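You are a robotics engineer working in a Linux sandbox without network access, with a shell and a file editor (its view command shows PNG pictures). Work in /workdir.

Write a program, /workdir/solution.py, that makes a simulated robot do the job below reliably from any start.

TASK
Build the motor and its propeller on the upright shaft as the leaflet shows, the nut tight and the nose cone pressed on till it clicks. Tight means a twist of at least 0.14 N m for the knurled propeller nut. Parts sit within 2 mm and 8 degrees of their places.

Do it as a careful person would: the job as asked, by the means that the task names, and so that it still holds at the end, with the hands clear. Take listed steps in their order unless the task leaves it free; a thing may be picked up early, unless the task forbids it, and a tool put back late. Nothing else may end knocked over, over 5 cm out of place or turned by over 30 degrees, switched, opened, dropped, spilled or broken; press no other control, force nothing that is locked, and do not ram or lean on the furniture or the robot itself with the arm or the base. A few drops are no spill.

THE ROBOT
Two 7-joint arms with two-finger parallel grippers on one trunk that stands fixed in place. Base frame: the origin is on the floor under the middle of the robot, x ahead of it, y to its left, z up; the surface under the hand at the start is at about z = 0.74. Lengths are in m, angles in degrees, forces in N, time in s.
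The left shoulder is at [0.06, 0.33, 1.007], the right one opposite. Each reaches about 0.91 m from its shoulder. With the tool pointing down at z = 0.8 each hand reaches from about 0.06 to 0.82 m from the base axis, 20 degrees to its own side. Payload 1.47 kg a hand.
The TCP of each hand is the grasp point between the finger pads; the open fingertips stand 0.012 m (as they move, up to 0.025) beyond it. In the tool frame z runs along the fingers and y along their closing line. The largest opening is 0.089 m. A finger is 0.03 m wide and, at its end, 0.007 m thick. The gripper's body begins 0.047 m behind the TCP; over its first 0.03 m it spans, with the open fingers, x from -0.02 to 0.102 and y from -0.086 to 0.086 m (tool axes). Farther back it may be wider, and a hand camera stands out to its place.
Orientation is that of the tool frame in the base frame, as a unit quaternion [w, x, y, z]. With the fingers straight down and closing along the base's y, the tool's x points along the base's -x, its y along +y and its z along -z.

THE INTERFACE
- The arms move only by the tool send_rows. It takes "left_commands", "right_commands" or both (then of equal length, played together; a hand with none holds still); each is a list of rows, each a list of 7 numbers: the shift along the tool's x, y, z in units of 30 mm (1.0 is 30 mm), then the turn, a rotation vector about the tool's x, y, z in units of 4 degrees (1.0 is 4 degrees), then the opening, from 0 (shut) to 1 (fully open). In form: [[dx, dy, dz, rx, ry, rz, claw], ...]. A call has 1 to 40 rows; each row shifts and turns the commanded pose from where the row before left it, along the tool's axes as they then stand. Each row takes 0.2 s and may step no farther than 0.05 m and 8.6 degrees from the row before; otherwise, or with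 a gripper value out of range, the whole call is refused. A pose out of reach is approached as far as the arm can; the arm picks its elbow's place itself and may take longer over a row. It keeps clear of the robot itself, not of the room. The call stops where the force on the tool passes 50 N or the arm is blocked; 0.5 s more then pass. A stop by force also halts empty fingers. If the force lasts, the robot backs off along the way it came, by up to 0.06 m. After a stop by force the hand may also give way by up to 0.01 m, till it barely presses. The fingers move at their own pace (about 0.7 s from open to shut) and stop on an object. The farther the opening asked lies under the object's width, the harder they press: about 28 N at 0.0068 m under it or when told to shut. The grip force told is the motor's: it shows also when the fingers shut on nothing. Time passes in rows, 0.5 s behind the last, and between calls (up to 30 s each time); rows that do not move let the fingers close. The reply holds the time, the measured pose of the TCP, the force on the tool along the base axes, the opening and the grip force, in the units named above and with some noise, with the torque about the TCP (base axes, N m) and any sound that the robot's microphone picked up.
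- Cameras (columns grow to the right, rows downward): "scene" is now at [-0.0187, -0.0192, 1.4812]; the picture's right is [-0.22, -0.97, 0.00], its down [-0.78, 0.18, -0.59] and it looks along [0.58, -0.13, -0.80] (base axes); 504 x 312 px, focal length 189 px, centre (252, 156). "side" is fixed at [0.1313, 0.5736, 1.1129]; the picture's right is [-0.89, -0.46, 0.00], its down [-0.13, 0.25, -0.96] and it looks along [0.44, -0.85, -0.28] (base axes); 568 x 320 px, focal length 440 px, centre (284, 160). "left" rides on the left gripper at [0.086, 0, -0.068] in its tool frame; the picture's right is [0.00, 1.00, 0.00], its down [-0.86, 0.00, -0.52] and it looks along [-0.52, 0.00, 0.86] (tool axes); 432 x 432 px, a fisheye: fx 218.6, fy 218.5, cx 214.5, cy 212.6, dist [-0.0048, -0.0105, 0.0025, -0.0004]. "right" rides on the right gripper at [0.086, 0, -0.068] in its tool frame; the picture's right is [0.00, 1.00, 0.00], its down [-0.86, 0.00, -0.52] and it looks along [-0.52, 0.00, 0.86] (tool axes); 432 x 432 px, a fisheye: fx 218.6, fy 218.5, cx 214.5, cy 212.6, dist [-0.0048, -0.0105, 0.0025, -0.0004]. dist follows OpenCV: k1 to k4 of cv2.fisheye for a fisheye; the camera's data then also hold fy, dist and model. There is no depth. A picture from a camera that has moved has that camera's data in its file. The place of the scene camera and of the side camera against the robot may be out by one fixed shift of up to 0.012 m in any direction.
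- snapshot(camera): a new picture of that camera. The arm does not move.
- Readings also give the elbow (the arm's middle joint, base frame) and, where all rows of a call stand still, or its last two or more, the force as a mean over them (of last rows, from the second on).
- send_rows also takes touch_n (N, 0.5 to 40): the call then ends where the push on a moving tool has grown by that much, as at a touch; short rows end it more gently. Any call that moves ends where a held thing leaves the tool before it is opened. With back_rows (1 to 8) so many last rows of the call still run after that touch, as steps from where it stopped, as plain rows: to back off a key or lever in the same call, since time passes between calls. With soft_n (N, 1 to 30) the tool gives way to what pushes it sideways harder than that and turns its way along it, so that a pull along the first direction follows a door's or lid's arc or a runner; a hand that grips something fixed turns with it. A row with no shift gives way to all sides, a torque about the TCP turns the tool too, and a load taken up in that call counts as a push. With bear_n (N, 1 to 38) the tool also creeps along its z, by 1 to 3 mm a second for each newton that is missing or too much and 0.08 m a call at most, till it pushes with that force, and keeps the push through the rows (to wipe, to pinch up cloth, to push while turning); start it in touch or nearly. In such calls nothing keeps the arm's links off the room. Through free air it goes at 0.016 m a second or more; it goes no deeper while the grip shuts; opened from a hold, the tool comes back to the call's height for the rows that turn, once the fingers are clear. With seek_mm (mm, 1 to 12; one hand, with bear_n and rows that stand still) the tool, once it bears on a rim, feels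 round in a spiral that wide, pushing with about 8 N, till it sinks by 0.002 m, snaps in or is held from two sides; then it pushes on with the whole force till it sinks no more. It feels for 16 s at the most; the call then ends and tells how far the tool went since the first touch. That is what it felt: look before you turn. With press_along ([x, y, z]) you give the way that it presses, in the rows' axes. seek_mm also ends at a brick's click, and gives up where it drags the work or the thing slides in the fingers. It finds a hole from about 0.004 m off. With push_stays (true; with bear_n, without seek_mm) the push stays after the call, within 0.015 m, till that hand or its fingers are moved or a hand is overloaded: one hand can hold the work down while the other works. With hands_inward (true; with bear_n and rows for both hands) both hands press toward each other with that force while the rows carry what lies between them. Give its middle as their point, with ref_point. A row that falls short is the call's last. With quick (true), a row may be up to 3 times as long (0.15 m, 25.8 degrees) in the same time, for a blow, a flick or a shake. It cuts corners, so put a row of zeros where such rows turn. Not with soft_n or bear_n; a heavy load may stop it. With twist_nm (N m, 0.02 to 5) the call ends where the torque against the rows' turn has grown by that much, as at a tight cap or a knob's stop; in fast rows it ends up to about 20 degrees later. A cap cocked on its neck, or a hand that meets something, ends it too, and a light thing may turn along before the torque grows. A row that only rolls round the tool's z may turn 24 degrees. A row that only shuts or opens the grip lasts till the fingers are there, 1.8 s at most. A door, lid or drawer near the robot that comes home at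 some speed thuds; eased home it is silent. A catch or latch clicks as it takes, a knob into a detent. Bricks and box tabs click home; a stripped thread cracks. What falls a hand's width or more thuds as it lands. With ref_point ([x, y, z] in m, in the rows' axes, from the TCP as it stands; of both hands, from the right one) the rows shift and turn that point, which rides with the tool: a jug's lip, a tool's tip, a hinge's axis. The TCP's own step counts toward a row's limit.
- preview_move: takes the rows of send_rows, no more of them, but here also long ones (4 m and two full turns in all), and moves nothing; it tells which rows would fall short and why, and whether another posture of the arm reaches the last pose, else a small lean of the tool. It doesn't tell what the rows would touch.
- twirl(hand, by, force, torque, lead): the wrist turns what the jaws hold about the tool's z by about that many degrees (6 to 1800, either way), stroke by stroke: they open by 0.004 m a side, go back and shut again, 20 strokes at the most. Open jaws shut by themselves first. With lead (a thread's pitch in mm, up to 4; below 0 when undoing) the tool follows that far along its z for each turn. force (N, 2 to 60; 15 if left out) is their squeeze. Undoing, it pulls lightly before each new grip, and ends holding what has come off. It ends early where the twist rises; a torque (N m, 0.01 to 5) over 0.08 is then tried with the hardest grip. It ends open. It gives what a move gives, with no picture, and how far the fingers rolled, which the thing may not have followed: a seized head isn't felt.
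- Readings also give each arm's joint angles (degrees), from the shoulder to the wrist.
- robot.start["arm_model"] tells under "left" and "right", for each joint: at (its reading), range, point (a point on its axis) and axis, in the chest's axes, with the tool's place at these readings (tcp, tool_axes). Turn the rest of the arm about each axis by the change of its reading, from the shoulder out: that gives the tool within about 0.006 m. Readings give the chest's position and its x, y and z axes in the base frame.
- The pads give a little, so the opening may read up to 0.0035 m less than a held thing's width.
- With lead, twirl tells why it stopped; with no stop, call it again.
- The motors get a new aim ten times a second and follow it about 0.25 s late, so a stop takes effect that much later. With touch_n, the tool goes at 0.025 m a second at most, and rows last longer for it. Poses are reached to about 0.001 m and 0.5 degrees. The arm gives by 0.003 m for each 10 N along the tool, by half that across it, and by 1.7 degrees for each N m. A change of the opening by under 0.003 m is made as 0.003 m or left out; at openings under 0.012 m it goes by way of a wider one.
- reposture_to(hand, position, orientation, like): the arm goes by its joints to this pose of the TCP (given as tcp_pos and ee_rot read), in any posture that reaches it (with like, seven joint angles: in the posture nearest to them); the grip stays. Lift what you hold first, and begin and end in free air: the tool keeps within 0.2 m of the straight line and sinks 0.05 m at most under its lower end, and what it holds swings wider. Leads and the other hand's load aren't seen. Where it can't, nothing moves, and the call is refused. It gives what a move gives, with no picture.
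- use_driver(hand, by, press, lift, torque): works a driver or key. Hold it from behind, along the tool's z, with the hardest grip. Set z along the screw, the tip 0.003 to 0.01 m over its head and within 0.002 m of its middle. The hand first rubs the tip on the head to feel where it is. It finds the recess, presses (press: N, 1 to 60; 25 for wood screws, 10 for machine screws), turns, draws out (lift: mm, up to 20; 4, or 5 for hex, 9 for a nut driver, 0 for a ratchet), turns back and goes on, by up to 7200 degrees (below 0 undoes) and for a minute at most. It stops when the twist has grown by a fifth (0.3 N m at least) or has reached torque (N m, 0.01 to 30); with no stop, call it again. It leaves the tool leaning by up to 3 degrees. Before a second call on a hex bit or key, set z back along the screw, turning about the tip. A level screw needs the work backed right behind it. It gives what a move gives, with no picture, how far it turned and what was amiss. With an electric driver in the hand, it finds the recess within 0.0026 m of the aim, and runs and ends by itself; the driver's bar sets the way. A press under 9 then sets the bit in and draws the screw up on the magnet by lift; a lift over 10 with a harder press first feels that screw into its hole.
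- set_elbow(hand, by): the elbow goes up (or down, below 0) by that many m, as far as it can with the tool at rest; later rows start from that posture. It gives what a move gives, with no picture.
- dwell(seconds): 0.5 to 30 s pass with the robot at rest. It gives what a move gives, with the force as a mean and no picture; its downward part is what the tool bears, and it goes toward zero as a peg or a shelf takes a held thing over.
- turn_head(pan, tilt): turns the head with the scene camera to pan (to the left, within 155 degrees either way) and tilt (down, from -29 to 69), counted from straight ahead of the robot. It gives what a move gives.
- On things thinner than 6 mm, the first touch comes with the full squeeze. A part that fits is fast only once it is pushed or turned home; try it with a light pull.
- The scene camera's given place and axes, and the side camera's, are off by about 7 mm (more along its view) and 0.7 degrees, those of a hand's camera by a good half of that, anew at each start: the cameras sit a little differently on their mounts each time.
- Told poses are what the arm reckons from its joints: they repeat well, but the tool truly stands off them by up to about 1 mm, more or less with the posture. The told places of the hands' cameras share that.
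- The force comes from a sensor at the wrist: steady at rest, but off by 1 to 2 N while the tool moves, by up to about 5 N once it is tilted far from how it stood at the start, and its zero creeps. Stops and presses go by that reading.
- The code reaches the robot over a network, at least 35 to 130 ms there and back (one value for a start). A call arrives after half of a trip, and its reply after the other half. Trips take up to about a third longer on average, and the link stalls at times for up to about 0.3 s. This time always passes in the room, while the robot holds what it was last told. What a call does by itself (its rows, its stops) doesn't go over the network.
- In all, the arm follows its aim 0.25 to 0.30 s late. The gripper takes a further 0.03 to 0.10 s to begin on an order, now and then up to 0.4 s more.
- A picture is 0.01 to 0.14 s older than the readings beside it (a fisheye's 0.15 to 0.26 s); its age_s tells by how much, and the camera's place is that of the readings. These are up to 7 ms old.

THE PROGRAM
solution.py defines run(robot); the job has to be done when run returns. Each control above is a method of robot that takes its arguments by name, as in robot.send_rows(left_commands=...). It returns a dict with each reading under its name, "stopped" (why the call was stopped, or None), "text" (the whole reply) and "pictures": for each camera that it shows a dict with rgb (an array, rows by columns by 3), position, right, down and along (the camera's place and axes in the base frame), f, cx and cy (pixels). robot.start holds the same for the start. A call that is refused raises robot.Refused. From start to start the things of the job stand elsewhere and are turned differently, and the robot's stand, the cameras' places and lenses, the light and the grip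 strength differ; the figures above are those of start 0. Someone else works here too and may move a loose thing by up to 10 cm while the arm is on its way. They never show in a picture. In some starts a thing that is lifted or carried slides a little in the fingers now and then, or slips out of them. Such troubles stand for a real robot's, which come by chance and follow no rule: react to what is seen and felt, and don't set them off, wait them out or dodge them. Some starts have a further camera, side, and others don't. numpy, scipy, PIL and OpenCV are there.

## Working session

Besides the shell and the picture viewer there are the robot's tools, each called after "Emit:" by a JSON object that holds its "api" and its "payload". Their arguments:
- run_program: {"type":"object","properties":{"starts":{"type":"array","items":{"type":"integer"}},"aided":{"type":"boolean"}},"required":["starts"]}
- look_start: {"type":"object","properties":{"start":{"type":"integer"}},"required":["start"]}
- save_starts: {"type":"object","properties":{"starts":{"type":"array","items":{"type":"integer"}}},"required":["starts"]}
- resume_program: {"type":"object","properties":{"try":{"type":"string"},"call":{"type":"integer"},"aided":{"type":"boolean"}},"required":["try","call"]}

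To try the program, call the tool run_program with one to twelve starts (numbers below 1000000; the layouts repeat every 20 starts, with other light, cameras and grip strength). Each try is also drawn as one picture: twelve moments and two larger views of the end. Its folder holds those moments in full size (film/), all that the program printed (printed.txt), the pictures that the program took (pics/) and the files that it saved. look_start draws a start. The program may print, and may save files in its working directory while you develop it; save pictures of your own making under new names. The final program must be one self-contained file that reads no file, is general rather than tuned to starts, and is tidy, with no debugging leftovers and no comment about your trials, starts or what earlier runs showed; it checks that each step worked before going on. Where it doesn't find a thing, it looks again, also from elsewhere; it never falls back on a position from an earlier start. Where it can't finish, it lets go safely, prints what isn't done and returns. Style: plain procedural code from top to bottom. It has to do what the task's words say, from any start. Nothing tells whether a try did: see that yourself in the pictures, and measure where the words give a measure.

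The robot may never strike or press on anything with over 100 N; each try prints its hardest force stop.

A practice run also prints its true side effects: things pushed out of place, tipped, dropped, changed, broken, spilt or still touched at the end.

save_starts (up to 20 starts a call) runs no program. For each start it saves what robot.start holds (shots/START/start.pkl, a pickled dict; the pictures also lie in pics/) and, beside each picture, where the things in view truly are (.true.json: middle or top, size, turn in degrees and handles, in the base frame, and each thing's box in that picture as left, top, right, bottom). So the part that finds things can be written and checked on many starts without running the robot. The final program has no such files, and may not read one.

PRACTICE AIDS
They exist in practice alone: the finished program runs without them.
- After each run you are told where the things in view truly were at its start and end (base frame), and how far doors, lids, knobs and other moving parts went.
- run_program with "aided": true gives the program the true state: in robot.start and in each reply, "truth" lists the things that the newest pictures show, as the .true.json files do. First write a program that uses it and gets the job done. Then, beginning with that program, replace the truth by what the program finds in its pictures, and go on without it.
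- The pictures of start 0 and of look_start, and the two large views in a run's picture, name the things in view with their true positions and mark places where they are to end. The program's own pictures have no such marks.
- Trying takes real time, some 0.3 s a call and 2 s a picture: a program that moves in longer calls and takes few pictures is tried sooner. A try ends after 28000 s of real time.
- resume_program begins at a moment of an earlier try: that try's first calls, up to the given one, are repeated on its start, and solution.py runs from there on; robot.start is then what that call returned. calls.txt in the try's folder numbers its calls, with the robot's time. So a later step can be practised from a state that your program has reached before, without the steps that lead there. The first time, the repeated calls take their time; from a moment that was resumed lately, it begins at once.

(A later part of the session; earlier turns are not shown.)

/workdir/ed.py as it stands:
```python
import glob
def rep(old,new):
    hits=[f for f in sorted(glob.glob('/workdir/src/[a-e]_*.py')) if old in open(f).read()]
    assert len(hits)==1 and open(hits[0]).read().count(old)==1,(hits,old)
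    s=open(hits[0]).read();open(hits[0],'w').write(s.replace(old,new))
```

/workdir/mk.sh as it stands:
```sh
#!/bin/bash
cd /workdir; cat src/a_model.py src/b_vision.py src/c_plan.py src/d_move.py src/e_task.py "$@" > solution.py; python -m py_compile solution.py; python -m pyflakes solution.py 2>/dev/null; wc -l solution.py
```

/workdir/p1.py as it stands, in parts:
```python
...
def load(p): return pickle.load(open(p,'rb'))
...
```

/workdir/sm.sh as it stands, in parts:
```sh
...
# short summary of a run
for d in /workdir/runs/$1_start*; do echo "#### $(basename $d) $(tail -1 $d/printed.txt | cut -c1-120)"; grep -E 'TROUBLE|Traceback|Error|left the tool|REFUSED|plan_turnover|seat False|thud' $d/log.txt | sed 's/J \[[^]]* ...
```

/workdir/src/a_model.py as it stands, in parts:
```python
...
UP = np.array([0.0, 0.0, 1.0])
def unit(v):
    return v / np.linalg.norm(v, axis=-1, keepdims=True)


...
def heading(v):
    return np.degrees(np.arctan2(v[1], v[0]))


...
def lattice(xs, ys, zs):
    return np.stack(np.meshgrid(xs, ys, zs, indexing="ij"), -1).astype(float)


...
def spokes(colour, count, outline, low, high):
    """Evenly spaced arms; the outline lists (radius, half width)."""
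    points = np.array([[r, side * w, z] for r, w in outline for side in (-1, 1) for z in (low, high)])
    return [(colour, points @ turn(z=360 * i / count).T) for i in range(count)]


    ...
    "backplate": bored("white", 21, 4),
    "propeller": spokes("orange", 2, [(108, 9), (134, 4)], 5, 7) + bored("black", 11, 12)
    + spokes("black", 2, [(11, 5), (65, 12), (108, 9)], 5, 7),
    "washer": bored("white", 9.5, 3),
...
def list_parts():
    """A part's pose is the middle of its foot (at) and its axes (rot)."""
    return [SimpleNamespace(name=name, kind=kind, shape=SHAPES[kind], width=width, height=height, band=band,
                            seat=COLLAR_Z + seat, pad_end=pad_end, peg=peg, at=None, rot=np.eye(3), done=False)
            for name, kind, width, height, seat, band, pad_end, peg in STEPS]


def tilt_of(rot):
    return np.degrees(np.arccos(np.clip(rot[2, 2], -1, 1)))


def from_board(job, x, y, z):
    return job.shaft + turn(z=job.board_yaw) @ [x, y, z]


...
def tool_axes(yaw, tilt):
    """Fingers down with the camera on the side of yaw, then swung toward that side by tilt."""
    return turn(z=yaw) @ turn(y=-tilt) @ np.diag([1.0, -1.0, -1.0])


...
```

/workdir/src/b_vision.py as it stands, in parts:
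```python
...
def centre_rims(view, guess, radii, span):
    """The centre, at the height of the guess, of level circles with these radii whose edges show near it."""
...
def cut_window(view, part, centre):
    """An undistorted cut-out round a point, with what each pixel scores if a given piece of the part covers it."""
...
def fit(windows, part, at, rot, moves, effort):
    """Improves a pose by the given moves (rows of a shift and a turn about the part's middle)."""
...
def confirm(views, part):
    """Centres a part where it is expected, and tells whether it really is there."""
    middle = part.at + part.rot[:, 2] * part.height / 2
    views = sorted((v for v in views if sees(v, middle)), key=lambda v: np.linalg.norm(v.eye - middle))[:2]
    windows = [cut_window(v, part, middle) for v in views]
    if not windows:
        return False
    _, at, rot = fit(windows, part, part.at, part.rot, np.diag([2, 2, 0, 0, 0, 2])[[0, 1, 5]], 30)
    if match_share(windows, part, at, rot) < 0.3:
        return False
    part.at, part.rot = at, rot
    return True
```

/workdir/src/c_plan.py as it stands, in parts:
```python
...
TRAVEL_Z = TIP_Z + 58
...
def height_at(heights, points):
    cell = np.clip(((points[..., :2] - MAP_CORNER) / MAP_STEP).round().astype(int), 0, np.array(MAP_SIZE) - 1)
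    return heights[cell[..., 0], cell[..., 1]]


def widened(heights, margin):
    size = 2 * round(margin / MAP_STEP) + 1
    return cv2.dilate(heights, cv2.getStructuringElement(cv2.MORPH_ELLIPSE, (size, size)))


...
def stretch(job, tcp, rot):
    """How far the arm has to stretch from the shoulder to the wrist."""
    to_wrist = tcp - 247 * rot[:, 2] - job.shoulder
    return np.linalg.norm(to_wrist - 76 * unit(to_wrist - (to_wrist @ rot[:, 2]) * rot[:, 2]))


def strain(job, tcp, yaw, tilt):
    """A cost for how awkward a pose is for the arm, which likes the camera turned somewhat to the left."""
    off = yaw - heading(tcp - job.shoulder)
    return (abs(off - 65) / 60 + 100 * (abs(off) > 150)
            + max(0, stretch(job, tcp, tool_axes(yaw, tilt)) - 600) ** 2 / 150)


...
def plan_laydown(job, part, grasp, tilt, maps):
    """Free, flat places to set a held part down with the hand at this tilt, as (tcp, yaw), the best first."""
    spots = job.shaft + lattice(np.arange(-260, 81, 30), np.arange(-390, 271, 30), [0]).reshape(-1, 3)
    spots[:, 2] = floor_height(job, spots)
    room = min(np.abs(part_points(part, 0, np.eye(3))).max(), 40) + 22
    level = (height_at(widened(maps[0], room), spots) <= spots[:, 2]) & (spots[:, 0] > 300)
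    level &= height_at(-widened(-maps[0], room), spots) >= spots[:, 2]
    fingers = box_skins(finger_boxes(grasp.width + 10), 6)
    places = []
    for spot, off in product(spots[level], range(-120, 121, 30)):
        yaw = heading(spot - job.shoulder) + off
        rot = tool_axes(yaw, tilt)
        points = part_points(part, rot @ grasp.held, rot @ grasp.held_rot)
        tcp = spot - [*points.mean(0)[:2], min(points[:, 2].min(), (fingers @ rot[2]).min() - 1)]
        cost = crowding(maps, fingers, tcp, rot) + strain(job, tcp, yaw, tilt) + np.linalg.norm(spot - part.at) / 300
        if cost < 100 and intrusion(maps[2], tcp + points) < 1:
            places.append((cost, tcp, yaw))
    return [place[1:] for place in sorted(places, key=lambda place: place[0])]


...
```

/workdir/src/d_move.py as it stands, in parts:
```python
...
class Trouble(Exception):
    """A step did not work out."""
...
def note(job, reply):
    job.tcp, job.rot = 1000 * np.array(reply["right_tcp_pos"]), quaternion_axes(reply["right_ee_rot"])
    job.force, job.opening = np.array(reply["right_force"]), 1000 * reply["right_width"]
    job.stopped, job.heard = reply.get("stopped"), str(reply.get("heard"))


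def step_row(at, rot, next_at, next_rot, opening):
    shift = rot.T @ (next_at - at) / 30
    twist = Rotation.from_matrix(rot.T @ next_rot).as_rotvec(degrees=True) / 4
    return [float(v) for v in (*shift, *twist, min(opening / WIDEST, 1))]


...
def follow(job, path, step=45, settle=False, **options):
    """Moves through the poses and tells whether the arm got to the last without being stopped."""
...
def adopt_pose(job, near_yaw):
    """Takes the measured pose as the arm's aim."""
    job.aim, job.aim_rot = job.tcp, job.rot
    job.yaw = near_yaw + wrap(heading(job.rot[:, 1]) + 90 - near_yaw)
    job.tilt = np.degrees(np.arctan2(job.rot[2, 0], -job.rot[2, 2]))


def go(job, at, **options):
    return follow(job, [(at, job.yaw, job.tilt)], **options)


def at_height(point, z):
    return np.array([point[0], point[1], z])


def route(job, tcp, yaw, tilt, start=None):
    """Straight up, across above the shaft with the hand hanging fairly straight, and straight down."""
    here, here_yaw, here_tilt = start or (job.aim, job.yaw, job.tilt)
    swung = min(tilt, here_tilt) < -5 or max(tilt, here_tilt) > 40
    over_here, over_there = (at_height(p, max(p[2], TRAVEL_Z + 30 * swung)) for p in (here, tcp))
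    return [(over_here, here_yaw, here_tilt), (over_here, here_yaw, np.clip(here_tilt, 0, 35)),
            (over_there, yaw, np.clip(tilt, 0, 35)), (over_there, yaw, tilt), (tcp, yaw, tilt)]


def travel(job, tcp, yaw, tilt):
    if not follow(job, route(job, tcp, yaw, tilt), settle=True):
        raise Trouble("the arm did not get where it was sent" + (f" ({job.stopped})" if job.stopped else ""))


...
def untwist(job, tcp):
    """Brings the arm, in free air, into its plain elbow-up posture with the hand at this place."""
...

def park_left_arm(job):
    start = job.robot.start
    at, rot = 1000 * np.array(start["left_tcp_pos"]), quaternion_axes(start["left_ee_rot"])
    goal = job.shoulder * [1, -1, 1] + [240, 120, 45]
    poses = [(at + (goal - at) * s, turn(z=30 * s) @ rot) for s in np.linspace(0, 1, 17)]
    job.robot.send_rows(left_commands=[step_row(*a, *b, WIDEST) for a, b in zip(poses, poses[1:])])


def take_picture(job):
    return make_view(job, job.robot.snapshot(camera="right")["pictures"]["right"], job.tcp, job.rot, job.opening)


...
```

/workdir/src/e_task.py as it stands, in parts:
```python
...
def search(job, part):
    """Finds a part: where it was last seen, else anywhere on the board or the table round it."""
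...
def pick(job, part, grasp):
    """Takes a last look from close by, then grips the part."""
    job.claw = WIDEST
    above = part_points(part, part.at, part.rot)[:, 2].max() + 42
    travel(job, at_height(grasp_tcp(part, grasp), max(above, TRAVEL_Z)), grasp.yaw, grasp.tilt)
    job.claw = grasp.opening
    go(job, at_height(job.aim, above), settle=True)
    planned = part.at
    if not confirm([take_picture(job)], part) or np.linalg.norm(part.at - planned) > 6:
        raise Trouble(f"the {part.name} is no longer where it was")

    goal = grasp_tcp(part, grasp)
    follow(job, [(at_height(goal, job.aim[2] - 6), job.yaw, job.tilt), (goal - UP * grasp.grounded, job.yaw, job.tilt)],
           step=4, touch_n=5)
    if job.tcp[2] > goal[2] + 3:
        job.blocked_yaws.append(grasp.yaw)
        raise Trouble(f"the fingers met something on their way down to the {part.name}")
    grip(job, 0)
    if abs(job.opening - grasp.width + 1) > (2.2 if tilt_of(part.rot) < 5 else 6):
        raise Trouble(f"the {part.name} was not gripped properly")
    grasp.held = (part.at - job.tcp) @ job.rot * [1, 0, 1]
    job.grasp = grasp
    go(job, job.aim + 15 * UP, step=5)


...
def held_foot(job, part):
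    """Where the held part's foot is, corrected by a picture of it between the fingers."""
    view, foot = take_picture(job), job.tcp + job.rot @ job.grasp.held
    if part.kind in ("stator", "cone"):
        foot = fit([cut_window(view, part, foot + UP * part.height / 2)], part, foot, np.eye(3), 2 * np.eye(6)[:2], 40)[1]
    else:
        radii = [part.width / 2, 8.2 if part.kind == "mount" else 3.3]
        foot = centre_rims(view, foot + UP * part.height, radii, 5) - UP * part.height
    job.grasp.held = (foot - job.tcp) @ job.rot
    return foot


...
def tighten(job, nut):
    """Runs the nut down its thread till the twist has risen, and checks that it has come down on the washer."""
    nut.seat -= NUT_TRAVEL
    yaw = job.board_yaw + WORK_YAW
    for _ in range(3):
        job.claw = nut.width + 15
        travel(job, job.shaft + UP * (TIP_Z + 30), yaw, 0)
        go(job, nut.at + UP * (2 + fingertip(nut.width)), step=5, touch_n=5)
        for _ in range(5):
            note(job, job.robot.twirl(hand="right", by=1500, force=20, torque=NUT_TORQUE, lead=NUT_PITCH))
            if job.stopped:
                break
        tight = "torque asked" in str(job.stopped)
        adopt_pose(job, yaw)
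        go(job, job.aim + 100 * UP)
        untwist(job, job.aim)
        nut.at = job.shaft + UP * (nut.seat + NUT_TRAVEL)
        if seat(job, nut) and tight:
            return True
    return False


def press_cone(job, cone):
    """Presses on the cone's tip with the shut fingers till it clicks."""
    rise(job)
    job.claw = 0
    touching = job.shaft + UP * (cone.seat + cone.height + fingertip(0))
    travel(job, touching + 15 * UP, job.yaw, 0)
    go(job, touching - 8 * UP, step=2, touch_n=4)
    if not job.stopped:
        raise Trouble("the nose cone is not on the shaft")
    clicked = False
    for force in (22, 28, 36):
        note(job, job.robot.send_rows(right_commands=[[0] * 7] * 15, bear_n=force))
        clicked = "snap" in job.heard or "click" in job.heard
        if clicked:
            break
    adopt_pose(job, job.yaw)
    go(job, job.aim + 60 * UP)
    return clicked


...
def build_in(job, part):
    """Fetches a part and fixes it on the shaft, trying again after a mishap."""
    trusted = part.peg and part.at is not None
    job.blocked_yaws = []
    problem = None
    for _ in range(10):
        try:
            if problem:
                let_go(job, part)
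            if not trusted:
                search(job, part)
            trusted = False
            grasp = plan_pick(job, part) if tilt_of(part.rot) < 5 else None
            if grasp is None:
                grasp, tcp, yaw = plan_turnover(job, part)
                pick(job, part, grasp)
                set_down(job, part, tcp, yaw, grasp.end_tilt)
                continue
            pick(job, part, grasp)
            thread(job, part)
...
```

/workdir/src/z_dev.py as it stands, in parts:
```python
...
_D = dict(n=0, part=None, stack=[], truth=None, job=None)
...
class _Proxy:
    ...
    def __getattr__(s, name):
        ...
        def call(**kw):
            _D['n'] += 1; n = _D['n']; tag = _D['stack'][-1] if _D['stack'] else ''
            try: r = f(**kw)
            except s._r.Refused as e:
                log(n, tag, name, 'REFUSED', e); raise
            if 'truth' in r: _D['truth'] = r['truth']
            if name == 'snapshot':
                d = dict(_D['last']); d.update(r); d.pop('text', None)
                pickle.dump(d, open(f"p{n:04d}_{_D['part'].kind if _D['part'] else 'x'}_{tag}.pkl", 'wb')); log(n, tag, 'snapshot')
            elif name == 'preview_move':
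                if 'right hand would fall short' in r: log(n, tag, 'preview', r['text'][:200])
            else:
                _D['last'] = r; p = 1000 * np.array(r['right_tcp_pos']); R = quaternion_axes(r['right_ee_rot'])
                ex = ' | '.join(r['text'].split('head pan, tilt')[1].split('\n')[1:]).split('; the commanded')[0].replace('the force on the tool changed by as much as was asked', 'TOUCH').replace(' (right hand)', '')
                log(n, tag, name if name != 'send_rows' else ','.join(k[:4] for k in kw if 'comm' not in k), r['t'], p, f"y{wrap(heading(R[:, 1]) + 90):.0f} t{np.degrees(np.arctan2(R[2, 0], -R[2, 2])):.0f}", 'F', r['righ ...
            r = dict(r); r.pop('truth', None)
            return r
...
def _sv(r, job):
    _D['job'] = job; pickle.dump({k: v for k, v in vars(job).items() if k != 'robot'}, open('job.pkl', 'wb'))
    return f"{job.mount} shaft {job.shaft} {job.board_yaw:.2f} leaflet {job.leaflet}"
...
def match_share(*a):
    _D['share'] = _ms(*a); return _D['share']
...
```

View /workdir/v/a.png

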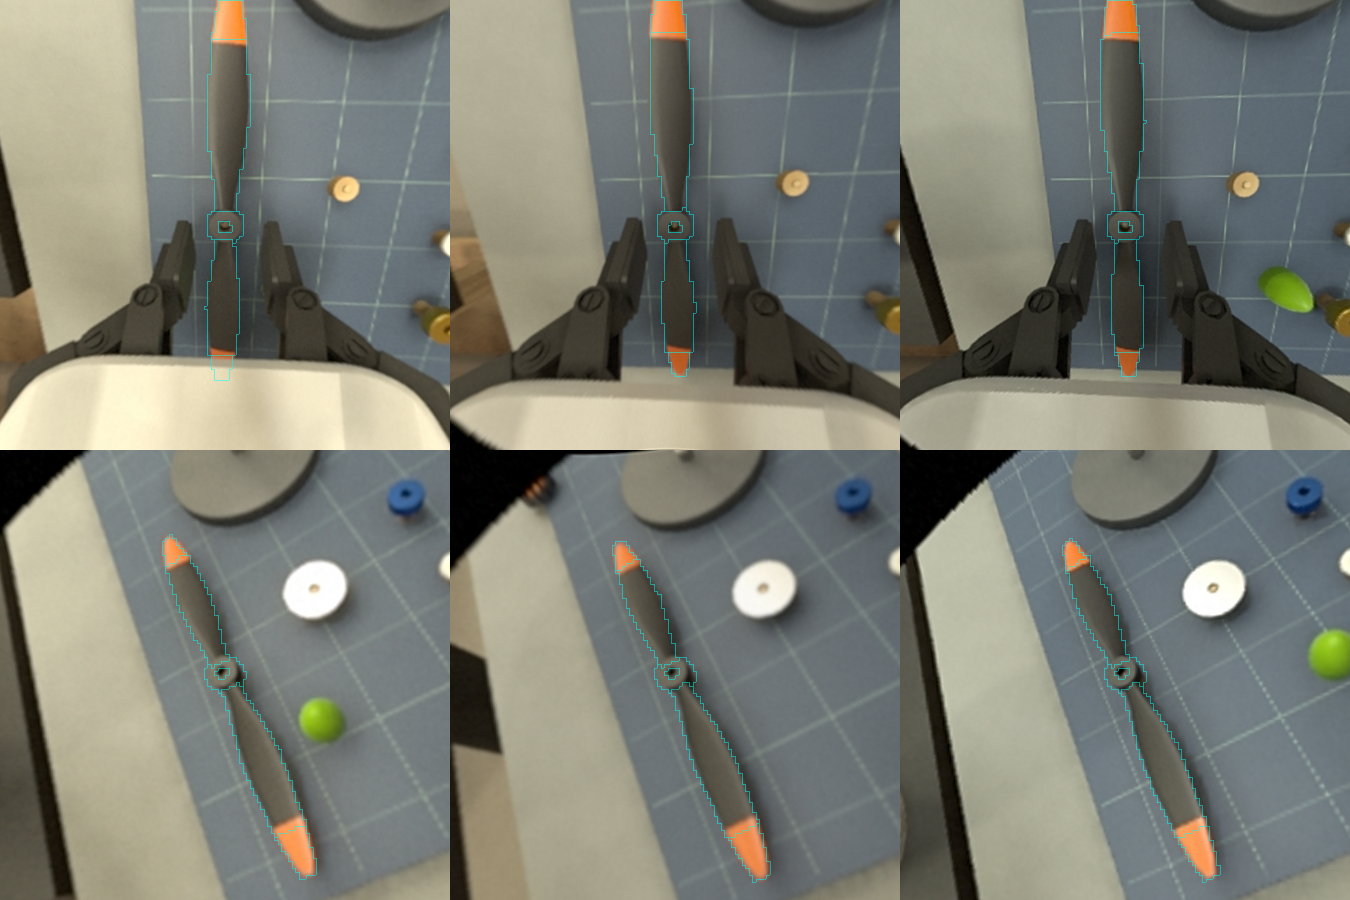

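```bash
cd /workdir && python - <<'EOF'
from ed import rep
rep('''spokes("orange", 2, [(108, 9), (134, 4)], 5, 7)''','''spokes("orange", 2, [(108, 7), (133, 3)], 5, 7)''')
rep('''[(11, 5), (65, 12), (108, 9)]''','''[(11, 3), (55, 9.5), (108, 7)]''')
rep('''    if match_share(windows, part, at, rot) < 0.3:
        return False
    part.at, part.rot = at, rot
    return True
''','''    if match_share(windows, part, at, rot) < 0.2:
        return False
    part.at, part.rot = at, rot
    return True


def centre_upright(view, part, foot):
    """Where exactly an upright part has its foot, from a close picture."""
    if part.kind in ("stator", "cone"):
        window = cut_window(view, part, foot + UP * part.height / 2)
        return fit([window], part, foot, np.eye(3), 2 * np.eye(6)[:2], 40)[1]
    radii = [part.width / 2, 8.2 if part.kind == "mount" else 3.3]
    return centre_rims(view, foot + UP * part.height, radii, 5) - UP * part.height
''')
rep('''    view, foot = take_picture(job), job.tcp + job.rot @ job.grasp.held
    if part.kind in ("stator", "cone"):
        foot = fit([cut_window(view, part, foot + UP * part.height / 2)], part, foot, np.eye(3), 2 * np.eye(6)[:2], 40)[1]
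    else:
        radii = [part.width / 2, 8.2 if part.kind == "mount" else 3.3]
        foot = centre_rims(view, foot + UP * part.height, radii, 5) - UP * part.height
''','''    foot = centre_upright(take_picture(job), part, job.tcp + job.rot @ job.grasp.held)
''')
rep('''    planned = part.at
    if not confirm([take_picture(job)], part) or np.linalg.norm(part.at - planned) > 6:
        raise Trouble(f"the {part.name} is no longer where it was")
''','''    view, planned = take_picture(job), part.at
    sight = unit(view.eye - planned)
    if not confirm([view], part) or np.linalg.norm(np.cross(part.at - planned, sight)) > 6:
        raise Trouble(f"the {part.name} is no longer where it was")
    if sight[2] < 0.75:
        part.at = planned
    elif tilt_of(part.rot) < 5:
        part.at = centre_upright(view, part, part.at)
''')
rep('''    off = yaw - heading(tcp - job.shoulder)
    return (abs(off - 65) / 60 + 100 * (abs(off) > 150)
            + max(0, stretch(job, tcp, tool_axes(yaw, tilt)) - 600) ** 2 / 150)
''','''    off, reach = yaw - heading(tcp - job.shoulder), stretch(job, tcp, tool_axes(yaw, tilt))
    sideways = max(0, abs(tilt - 15) - 20) * abs(np.sin(np.radians(off)))
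    return (abs(off - 65) / 60 + 100 * (abs(off) > 150) + sideways / 6
            + max(0, reach - 600) ** 2 / 150 + min(max(0, 240 - reach) ** 2 / 300, 60))
''')
rep('''    spots = job.shaft + lattice(np.arange(-260, 81, 30), np.arange(-390, 271, 30), [0]).reshape(-1, 3)
''','''    spots = np.array([from_board(job, x, y, 0) for x in range(-195, 81, 25) for y in range(-390, 271, 30)])
''')
rep('''    level = (height_at(widened(maps[0], room), spots) <= spots[:, 2]) & (spots[:, 0] > 300)
''','''    level = height_at(widened(maps[0], room), spots) <= spots[:, 2]
''')
rep('range(-120, 121, 30)','range(-145, 146, 29)')
rep('''    job.stopped, job.heard = reply.get("stopped"), str(reply.get("heard"))
''','''    job.elbow, job.joints = 1000 * np.array(reply["right_elbow"]), reply["right_joint angles"]
    job.stopped, job.heard = reply.get("stopped"), str(reply.get("heard"))
''')
rep('''    if not follow(job, route(job, tcp, yaw, tilt), settle=True):
        raise Trouble("the arm did not get where it was sent" + (f" ({job.stopped})" if job.stopped else ""))
''','''    """Follows the route to a pose, and keeps the elbow from swinging out to the side on the way."""
    legs = route(job, tcp, yaw, tilt)
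    for leg in legs:
        last = leg is legs[-1]
        if last or np.abs(np.hstack(leg) - np.hstack([job.aim, job.yaw, job.tilt])).max() > 2:
            if not follow(job, [leg], settle=last):
                raise Trouble(job.stopped or "the arm fell short of where it was sent")
            if job.elbow[1] < job.shoulder[1] - 100 and job.tcp[2] > TRAVEL_Z - 5 and abs(job.joints[2]) > 25:
                note(job, job.robot.set_elbow(hand="right", by=0.15))
                adopt_pose(job, job.yaw)
''')
rep('''    clicked = False
    for force in (22, 28, 36):
        note(job, job.robot.send_rows(right_commands=[[0] * 7] * 15, bear_n=force))
        clicked = "snap" in job.heard or "click" in job.heard
        if clicked:
            break
    adopt_pose(job, job.yaw)
    go(job, job.aim + 60 * UP)
    return clicked
''','''    on_tip, clicked = job.tcp, False
    for _ in range(16):
        push = at_height(on_tip - job.tcp, -1)
        note(job, job.robot.send_rows(right_commands=[step_row(0, job.rot, push, job.rot, 0)]))
        job.aim = job.aim + push
        clicked = "snap" in job.heard or "click" in job.heard
        if clicked or job.force[2] > 36:
            break
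    follow(job, [(on_tip, job.yaw, 0), (on_tip + 60 * UP, job.yaw, 0)])
    return clicked
''')
rep('''            if not trusted:
                search(job, part)
''','''            if abs(job.joints[2]) > 35 or abs(job.joints[4]) > 90:
                untwist_over_shaft(job)
            if not trusted:
                search(job, part)
''')
rep('''        go(job, job.aim + 100 * UP)
        untwist(job, job.aim)
''','''        untwist_over_shaft(job)
''')
rep('''def park_left_arm(job):''','''def untwist_over_shaft(job):
    go(job, at_height(job.aim, TRAVEL_Z + 50))
    untwist(job, job.shaft + UP * (TRAVEL_Z + 50))


def park_left_arm(job):''')
EOF
python - <<'EOF'
s=open('/workdir/src/z_dev.py').read()
s=s.replace("np.round(r['right_joint angles']).astype(int).tolist(),","np.round(r['right_joint angles']).astype(int).tolist(), 'E' + str(np.round(100 * np.array(r['right_elbow'])).astype(int)),")
s=s.replace("pickle.dump(d, open(f\"p{n:04d}","pickle.dump({k: v for k, v in vars(_D['job']).items() if k != 'robot'}, open(f'job_{n}.pkl', 'wb')) if _D['job'] else 0\n                pickle.dump(d, open(f\"p{n:04d}")
s+='''
def _resume(robot, path):
    job = SimpleNamespace(**pickle.load(open('/workdir/runs/' + path, 'rb')), robot=robot); old = job.parts; job.parts = list_parts()
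    for p, q in zip(job.parts, old): p.at, p.rot, p.done, p.seat = q.at, q.rot, q.done, q.seat
    note(job, robot.start); adopt_pose(job, job.yaw); _D['job'] = job; _D['last'] = robot.start; _D['truth'] = robot.start.get('truth'); _sv(0, job)
    return job
'''
open('/workdir/src/z_dev.py','w').write(s)
EOF
ls runs/011_start17/job_* | tail -20; grep -n 'build_in done' -B3 runs/011_start17/log.txt | tail -3 | cut -c1-100; sed -n '255,262p' runs/011_start17/calls.txt | cut -c1-100
```

```text
runs/011_start17/job_100.pkl
runs/011_start17/job_117.pkl
runs/011_start17/job_134.pkl
runs/011_start17/job_157.pkl
runs/011_start17/job_174.pkl
runs/011_start17/job_194.pkl
runs/011_start17/job_211.pkl
runs/011_start17/job_228.pkl
runs/011_start17/job_259.pkl
runs/011_start17/job_36.pkl
runs/011_start17/job_59.pkl
353-  * seat True cpu 0.0
354-  * tighten True cpu 0.2
355:  * build_in done cpu 0.7
255 567.4 s send_rows
256 568.8 s send_rows
257 571.3 s send_rows
258 572.1 s send_rows
259 573.2 s send_rows
260 576.3 s send_rows
261 576.4 s snapshot
262 579.0 s send_rows
```

```bash
cd /workdir && cat > src/y_res.py <<'EOF'
def _run(robot):
    job = _resume(robot, '011_start17/job_259.pkl')
    build_in(job, job.parts[-1])
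EOF
./mk.sh src/z_dev.py src/y_res.py
```

```text
1255 solution.py
```

Emit:
{"api": "resume_program", "payload": {"try": "011_start17", "call": 259, "aided": true}}

```text
start 17: the program ran to its end; ended at 705 s after 99 calls; force stops 0; side effects: none; picture: runs/012_start17/film.png
truly, at the start (base frame, m): ball bearing middle [0.615, -0.02, 0.764], turned -90.0 degrees; cross mount middle [0.443, 0.17, 0.763], turned -17.0 degrees; copper stator middle [0.615, 0.186, 0.758], turned -110.0 degrees; ball bearing middle [0.615, 0.04, 0.764], turned -90.0 degrees; motor bell middle [0.655, -0.132, 0.764], turned 6.0 degrees; blue drive hub middle [0.615, -0.28, 0.766], turned -90.0 degrees; spinner backplate middle [0.535, -0.305, 0.763], turned -90.0 degrees; black propeller middle [0.455, -0.33, 0.767], turned -90.0 degrees; white washer middle [0.615, -0.34, 0.762], turned -90.0 degrees; knurled propeller nut middle [0.615, -0.4, 0.768], turned -90.0 degrees; green nose cone middle [0.358, -0.24, 0.751], turned -20.0 degrees; motor stand middle [0.54, -0.15, 0.81], turned -90.0 degrees; motor kit board middle [0.53, -0.15, 0.752], turned -90.0 degrees; yellow cloth middle [0.542, 0.31, 0.758], its own corners [[0.465, 0.42, 0.745], [0.456, 0.241, 0.745], [0.62, 0.227, 0.76], [0.615, 0.396, 0.745]], 38% lying open
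truly, at the end (base frame, m): ball bearing middle [0.54, -0.149, 0.778], turned -92.0 degrees; cross mount middle [0.54, -0.149, 0.791], turned -1.0 degrees; copper stator middle [0.54, -0.149, 0.791], turned -75.0 degrees; ball bearing middle [0.54, -0.149, 0.804], turned -94.0 degrees; motor bell middle [0.541, -0.15, 0.801], turned 6.0 degrees; blue drive hub middle [0.54, -0.149, 0.82], turned -75.0 degrees; spinner backplate middle [0.54, -0.15, 0.827], turned -63.0 degrees; black propeller middle [0.54, -0.149, 0.835], turned -91.0 degrees; white washer middle [0.54, -0.15, 0.843], turned -68.0 degrees; knurled propeller nut middle [0.54, -0.15, 0.853], turned -66.0 degrees; green nose cone middle [0.54, -0.15, 0.878], turned -132.0 degrees; motor stand middle [0.54, -0.15, 0.81], turned -90.0 degrees; motor kit board middle [0.53, -0.15, 0.752], turned -90.0 degrees; motor leaflet middle [0.824, -0.223, 0.873], turned -90.0 degrees; pad carton middle [0.49, 0.441, 0.767], turned -90.0 degrees; oil bottle middle [0.563, 0.441, 0.777], turned -90.0 degrees
```

```bash
cd /workdir && grep -v -E 'snapshot|search ' runs/012_start17/log.txt | sed -E '/press_cone/!s/F \[[^]]*\]//; /press_cone|thread/s/J \[[^]]*\] E\[[^]]*\]//' | cut -c1-175
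```

```text
== nose cone
  * spot_part nose cone [ 358.3 -239.6  750.3] tilt 106 hd -169 T[ 358 -240  751]/107 share 0.73 cpu 0.3
  * plan_turnover cost 28.7 yaw 11 tilt 0 open 43 held [ 4.8 -0.  17.8] gr False end -35.0 -> [ 545.5 -392.9  778.7] -7 cpu 0.4
12 pick  587.5 [ 369.8 -237.2  928.7] y11 t-0  w88.8 J [-17, -31, 31, 148, 18, 60, -10] E[ -4 -27 128] T[ 358 -240  751]/107 
13 pick  588.7 [ 369.9 -237.2  928.7] y11 t-0  w88.8 J [-17, -31, 31, 148, 18, 60, -10] E[ -4 -27 128] T[ 358 -240  751]/107 
14 pick  590.4 [ 370.1 -237.1  809.7] y12 t0  w43.2 J [-19, -13, 39, 158, 14, 33, -5] E[  5 -29 130] T[ 358 -240  751]/107 
  * confirm True 0.86 nose cone [ 358.1 -240.1  750.3] tilt 106 hd -168 T[ 358 -240  751]/107 cpu 0.0
16 pick touc 593.1 [ 369.5 -237.3  772.7] y12 t0  w43.2 J [-23, -4, 41, 159, 5, 24, 2] E[  9 -31 130] T[ 358 -240  751]/107 
17 pick  594.8 [ 369.5 -237.4  772.7] y12 t0  w26.5 J [-23, -4, 41, 159, 5, 24, 1] E[  9 -31 130] T[ 358 -240  751]/107 
18 pick  596.2 [ 369.8 -237.7  788.3] y11 t-0  w26.5 J [-21, -8, 40, 158, 10, 28, -2] E[  7 -30 130] T[ 359 -240  767]/107 
19 set_down  597.7 [ 369.7 -238.1  958.9] y11 t0  w26.5 J [-17, -33, 30, 145, 17, 66, -10] E[ -5 -27 128] T[ 359 -240  937]/107 
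20 set_down  599.6 [ 545.7 -393.3  958.3] y-7 t-0  w26.5 J [-32, 5, 25, 113, -2, 62, 1] E[ 13 -35 129] T[ 535 -392  937]/107 
21 set_down  601.3 [ 546.1 -392.3  959.9] y-7 t-35  w26.5 J [-23, 39, 25, 66, -11, 112, 8] E[ 27 -40 120] T[ 525 -390  948]/72 
22 set_down  603.1 [ 544.7 -393.7  798.2] y-7 t-35  w26.5 J [-24, 47, 24, 80, -14, 91, 9] E[ 30 -41 117] T[ 524 -391  787]/72 
23 set_down touc 605.6 [ 545.9 -392.8  778.2] y-7 t-35  w26.5 J [-23, 49, 23, 80, -14, 89, 10] E[ 30 -41 116] T[ 524 -390  767]/72 stopped in row 9: TOUCH
24 set_down  607.1 [ 545.9 -392.8  778.2] y-7 t-35  w36.5 J [-23, 49, 23, 80, -14, 89, 10] E[ 30 -41 116] T[ 517 -386  760]/107 
25 set_down  609.0 [ 546.3 -393.5  929.9] y-7 t-35  w36.5 J [-23, 39, 24, 70, -10, 108, 8] E[ 27 -40 120] T[ 517 -386  760]/107 
  * spot_part nose cone [ 517.2 -385.6  760.4] tilt 106 hd 178 T[ 517 -386  760]/107 share 0.68 cpu 0.3
  * plan_turnover cost 8.8 yaw -2 tilt 60 open 43 held [ 1.9 -0.  23.7] gr True end -35.0 -> [ 561.2 -391.6  778.7] -7 cpu 0.5
39 pick  625.1 [ 580.4 -486.8  959. ] y53 t25  w88.8 J [-22, 11, -4, 109, 30, 59, -94] E[ 16 -37 129] T[ 517 -386  760]/107 
40 pick  627.4 [ 512.2 -385.8  958.3] y-3 t35  w88.8 J [-24, -20, 20, 152, 31, 13, -29] E[  2 -29 130] T[ 517 -386  760]/107 
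41 pick  629.1 [ 512.  -384.9  959.1] y-2 t60  w88.8 J [62, -26, -62, 166, 25, -39, -37] E[  5 -44 128] T[ 517 -386  760]/107 
42 pick set_elbow 630.3 [ 512.  -384.2  959.8] y-2 t60  w88.8 J [45, -17, -51, 167, 8, -36, -19] E[  5 -40 130] T[ 517 -386  760]/107 
43 pick  631.5 [ 512.5 -386.   928.5] y-3 t60  w88.8 J [58, -2, -71, 167, -11, -46, 1] E[ 10 -35 130] T[ 517 -386  760]/107 
44 pick  633.2 [ 512.7 -386.2  819.3] y-2 t60  w43.2 J [33, 45, -46, 158, -16, -78, 30] E[ 28 -23 119] T[ 517 -386  760]/107 
  * confirm True 0.82 nose cone [ 516.4 -385.7  760.4] tilt 106 hd 179 T[ 517 -386  760]/107 cpu 0.0
46 pick touc 636.4 [ 511.5 -384.9  774.1] y-2 t60  w43.2 J [28, 56, -38, 153, -10, -84, 32] E[ 31 -23 114] T[ 517 -386  760]/107 
47 pick  637.8 [ 511.2 -385.4  774.8] y-3 t60  w26.5 J [28, 56, -38, 153, -9, -84, 32] E[ 31 -23 114] T[ 517 -385  760]/107 
48 pick  639.3 [ 511.  -384.4  789.2] y-3 t60  w26.5 J [30, 52, -41, 155, -12, -82, 32] E[ 30 -23 115] T[ 517 -385  774]/106 
49 set_down  640.9 [ 510.5 -384.   958. ] y-3 t60  w26.5 J [50, -18, -54, 167, 12, -38, -23] E[  5 -41 130] T[ 517 -384  943]/106 
50 set_down  642.4 [ 511.4 -384.6  959. ] y-2 t35  w26.5 J [-21, -20, 17, 152, 29, 13, -28] E[  2 -30 130] T[ 511 -384  943]/82 
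51 set_down  644.0 [ 562.  -392.6  959.5] y-7 t-0  w26.5 J [-34, 8, 28, 109, -4, 63, 3] E[ 15 -36 129] T[ 552 -391  947]/47 
52 set_down  645.8 [ 561.2 -391.3  959.4] y-7 t-35  w26.5 J [-22, 44, 27, 59, -14, 116, 9] E[ 29 -40 119] T[ 546 -389  955]/12 
53 set_down  647.6 [ 561.6 -391.3  798.4] y-7 t-35  w26.5 J [-22, 51, 24, 74, -15, 94, 10] E[ 31 -41 115] T[ 547 -389  794]/12 
54 set_down touc 650.0 [ 561.5 -391.4  778.4] y-7 t-35  w26.5 J [-23, 53, 25, 74, -16, 92, 10] E[ 31 -41 114] T[ 546 -389  774]/12 stopped in row 9: TOUCH
55 set_down  651.5 [ 561.5 -391.4  778.4] y-7 t-35  w37.3 J [-23, 53, 25, 74, -16, 92, 10] E[ 31 -41 114] T[ 550 -392  766]/0 
56 set_down  653.3 [ 561.1 -391.9  929.2] y-7 t-35  w37.3 J [-22, 44, 25, 64, -13, 110, 9] E[ 29 -40 119] T[ 550 -392  766]/0 
  * spot_part nose cone [ 550.5 -391.6  766. ] tilt 0 hd 0 T[ 550 -392  766]/0 share 0.73 cpu 0.3
  * plan_pick cost 2.2 yaw 62 tilt 25 open 43 held [-12.   -0.   27.4] gr True end  cpu 0.3
69 pick  668.9 [ 550.9 -391.3  929. ] y61 t25  w88.3 J [-23, 4, 7, 122, 31, 52, -96] E[ 13 -35 130] T[ 550 -392  766]/0 
70 pick  670.2 [ 550.7 -392.2  929. ] y61 t25  w88.3 J [-23, 4, 7, 122, 31, 52, -96] E[ 13 -35 130] T[ 550 -392  766]/0 
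71 pick  671.8 [ 550.2 -391.9  824.6] y62 t25  w43.2 J [-23, 15, 8, 127, 37, 38, -106] E[ 18 -37 128] T[ 550 -392  766]/0 
  * confirm True 0.79 nose cone [ 550.2 -391.6  766. ] tilt 0 hd 0 T[ 550 -392  766]/0 cpu 0.0
73 pick touc 675.2 [ 549.8 -392.4  777.2] y62 t25  w43.2 J [-26, 22, 12, 127, 40, 32, -110] E[ 20 -39 126] T[ 550 -392  766]/0 
74 pick  676.8 [ 550.2 -392.4  778.2] y62 t25  w26.7 J [-26, 21, 12, 127, 40, 32, -110] E[ 20 -39 126] T[ 550 -392  766]/0 
75 pick  678.2 [ 550.1 -392.2  793.1] y62 t25  w26.7 J [-25, 19, 12, 127, 38, 34, -108] E[ 20 -38 127] T[ 550 -392  781]/0 
76 thread  679.8 [ 549.7 -392.9  929. ] y61 t25  w26.7  T[ 550 -392  917]/0 
77 thread  681.7 [ 540.1 -150.9  929.6] y90 t25  w26.7  T[ 540 -150  918]/1 
78 thread  682.9 [ 539.8 -150.6  907.7] y90 t25  w26.7  T[ 540 -150  896]/0 
  * held_foot [ -0.6   0.3 878.5] cpu 0.0
80 thread  683.9 [ 540.8 -150.8  905.6] y90 t25  w26.7  T[ 541 -150  894]/0 
81 thread touc 685.8 [ 540.8 -150.6  891.5] y90 t25  w26.7  T[ 541 -150  880]/0 stopped in row 5: TOUCH
82 thread  687.2 [ 540.8 -150.6  891.5] y90 t25  w38.9  T[ 541 -150  880]/0 
83 press_cone  688.2 [ 539.9 -151.4  928.4] y90 t25 F [0.1, -0.3, -0.1] w38.9  T[ 541 -150  880]/0 
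84 press_cone  689.7 [ 540.1 -150.1  936.5] y90 t0 F [0.0, -0.5, 0.3] w0.0  T[ 541 -150  880]/0 
85 press_cone  690.9 [ 540.  -149.9  936.6] y90 t0 F [-0.1, -0.4, 0.0] w0.0  T[ 541 -150  880]/0 
86 press_cone touc 693.8 [ 541.  -149.6  921.3] y90 t-0 F [-0.1, -0.2, 0.9] w0.0  T[ 541 -150  880]/0 stopped in row 11: TOUCH
87 press_cone  694.6 [ 541.  -149.5  921.2] y90 t-0 F [-0.5, -0.2, 2.3] w0.0  T[ 541 -150  880]/1 
88 press_cone  695.4 [ 541.1 -149.4  921.1] y90 t-0 F [-0.8, -0.4, 4.2] w0.0  T[ 541 -150  880]/1 
89 press_cone  696.3 [ 541.1 -149.6  921. ] y90 t-0 F [-1.2, 0.1, 5.5] w0.0  T[ 541 -150  880]/1 
90 press_cone  697.2 [ 541.4 -149.3  920.9] y90 t-0 F [-1.9, -0.7, 7.2] w0.0  T[ 541 -150  880]/1 
91 press_cone  698.0 [ 541.  -149.5  920.9] y90 t-0 F [-1.7, -0.4, 8.1] w0.0  T[ 541 -150  880]/1 
92 press_cone  698.8 [ 541.2 -149.4  920.8] y90 t-0 F [-1.8, -0.5, 9.3] w0.0  T[ 541 -150  879]/1 
93 press_cone  699.7 [ 541.3 -149.2  920.5] y90 t-0 F [-2.0, -0.5, 10.5] w0.0  T[ 541 -150  879]/2 
94 press_cone  700.5 [ 541.2 -149.6  920.4] y90 t-0 F [-0.9, -0.1, 10.6] w0.0  T[ 541 -150  879]/2 
95 press_cone  701.4 [ 541.1 -149.7  920.3] y90 t-0 F [-0.8, 0.2, 11.9] w0.0  T[ 541 -150  879]/2 
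96 press_cone  702.2 [ 541.7 -149.4  920.1] y90 t-0 F [-1.0, 0.0, 12.9] w0.0  T[ 541 -150  879]/3 
97 press_cone  703.0 [ 542.  -149.8  919.7] y90 t-0 F [0.1, 0.0, 14.0] w0.0  T[ 541 -150  879]/4 
98 press_cone  703.9 [ 540.1 -149.8  919.3] y90 t-0 F [-2.9, -0.9, 17.4] w0.0  T[ 541 -150  878]/1 heard: snap
99 press_cone  705.1 [ 540.2 -150.6  980. ] y90 t0 F [0.1, 0.0, -0.4] w0.0  T[ 540 -150  878]/0 
  * press_cone True cpu 0.1
  * build_in done cpu 2.8
FINAL [('bearing', [540, -149, 778], 0), ('s mount', [540, -149, 791], 0), (' stator', [540, -149, 791], 0), ('bearing', [540, -149, 804], 0), ('or bell', [541, -150, 801], 0)
```

```bash
cd /workdir && python - <<'EOF'
from ed import rep
rep('''    for _ in range(16):
        push = at_height(on_tip - job.tcp, -1)''','''    for _ in range(20):
        push = at_height(on_tip - job.tcp, -1.5)''')
rep('''    return [(over_here, here_yaw, here_tilt), (over_here, here_yaw, np.clip(here_tilt, 0, 35)),
            (over_there, yaw, np.clip(tilt, 0, 35)), (over_there, yaw, tilt), (tcp, yaw, tilt)]
''','''    poses = [(here, here_yaw, here_tilt), (over_here, here_yaw, here_tilt),
             (over_here, here_yaw, np.clip(here_tilt, 0, 35)), (over_there, yaw, np.clip(tilt, 0, 35)),
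             (over_there, yaw, tilt), (tcp, yaw, tilt)]
    legs = [b for a, b in zip(poses, poses[1:]) if np.abs(np.hstack(a) - np.hstack(b)).max() > 2]
    return legs[:-1] + poses[-1:]
''')
rep('''        last = leg is legs[-1]
        if last or np.abs(np.hstack(leg) - np.hstack([job.aim, job.yaw, job.tilt])).max() > 2:
            if not follow(job, [leg], settle=last):
                raise Trouble(job.stopped or "the arm fell short of where it was sent")
            if job.elbow[1] < job.shoulder[1] - 100 and job.tcp[2] > TRAVEL_Z - 5 and abs(job.joints[2]) > 25:
                note(job, job.robot.set_elbow(hand="right", by=0.15))
                adopt_pose(job, job.yaw)
''','''        if not follow(job, [leg], settle=leg is legs[-1]):
            raise Trouble(job.stopped or "the arm fell short of where it was sent")
        if job.elbow[1] < job.shoulder[1] - 100 and job.tcp[2] > TRAVEL_Z - 5 and abs(job.joints[2]) > 25:
            note(job, job.robot.set_elbow(hand="right", by=0.15))
            adopt_pose(job, job.yaw)
''')
EOF
./mk.sh src/z_dev.py; sed -i "s/grep -E 'TROUBLE/grep -v preview \$d\/log.txt | grep -E 'TROUBLE/; s/|thud' \$d\/log.txt/|thud'/; s/sed 's\/J \\\\\[\[^\]\]\*\\\\\]\/\/'/sed 's\/F \\\\[[^]]*\\\\]\/\/; s\/J \\\\[[^]]*\\\\] E\\\\[[^]]*\\\\]\/\/'/" sm.sh; cat sm.sh
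```

```text
1253 solution.py
#!/bin/bash
# short summary of a run
for d in /workdir/runs/$1_start*; do echo "#### $(basename $d) $(tail -1 $d/printed.txt | cut -c1-120)"; grep -v preview $d/log.txt | grep -E 'TROUBLE|Traceback|Error|left the tool|REFUSED|plan_turnover|seat False|thud' | sed 's/F \[[^]]*\]//; s/J \[[^]]*\] E\[[^]]*\]//' | cut -c1-${2:-170} | head -${3:-14}; done
```

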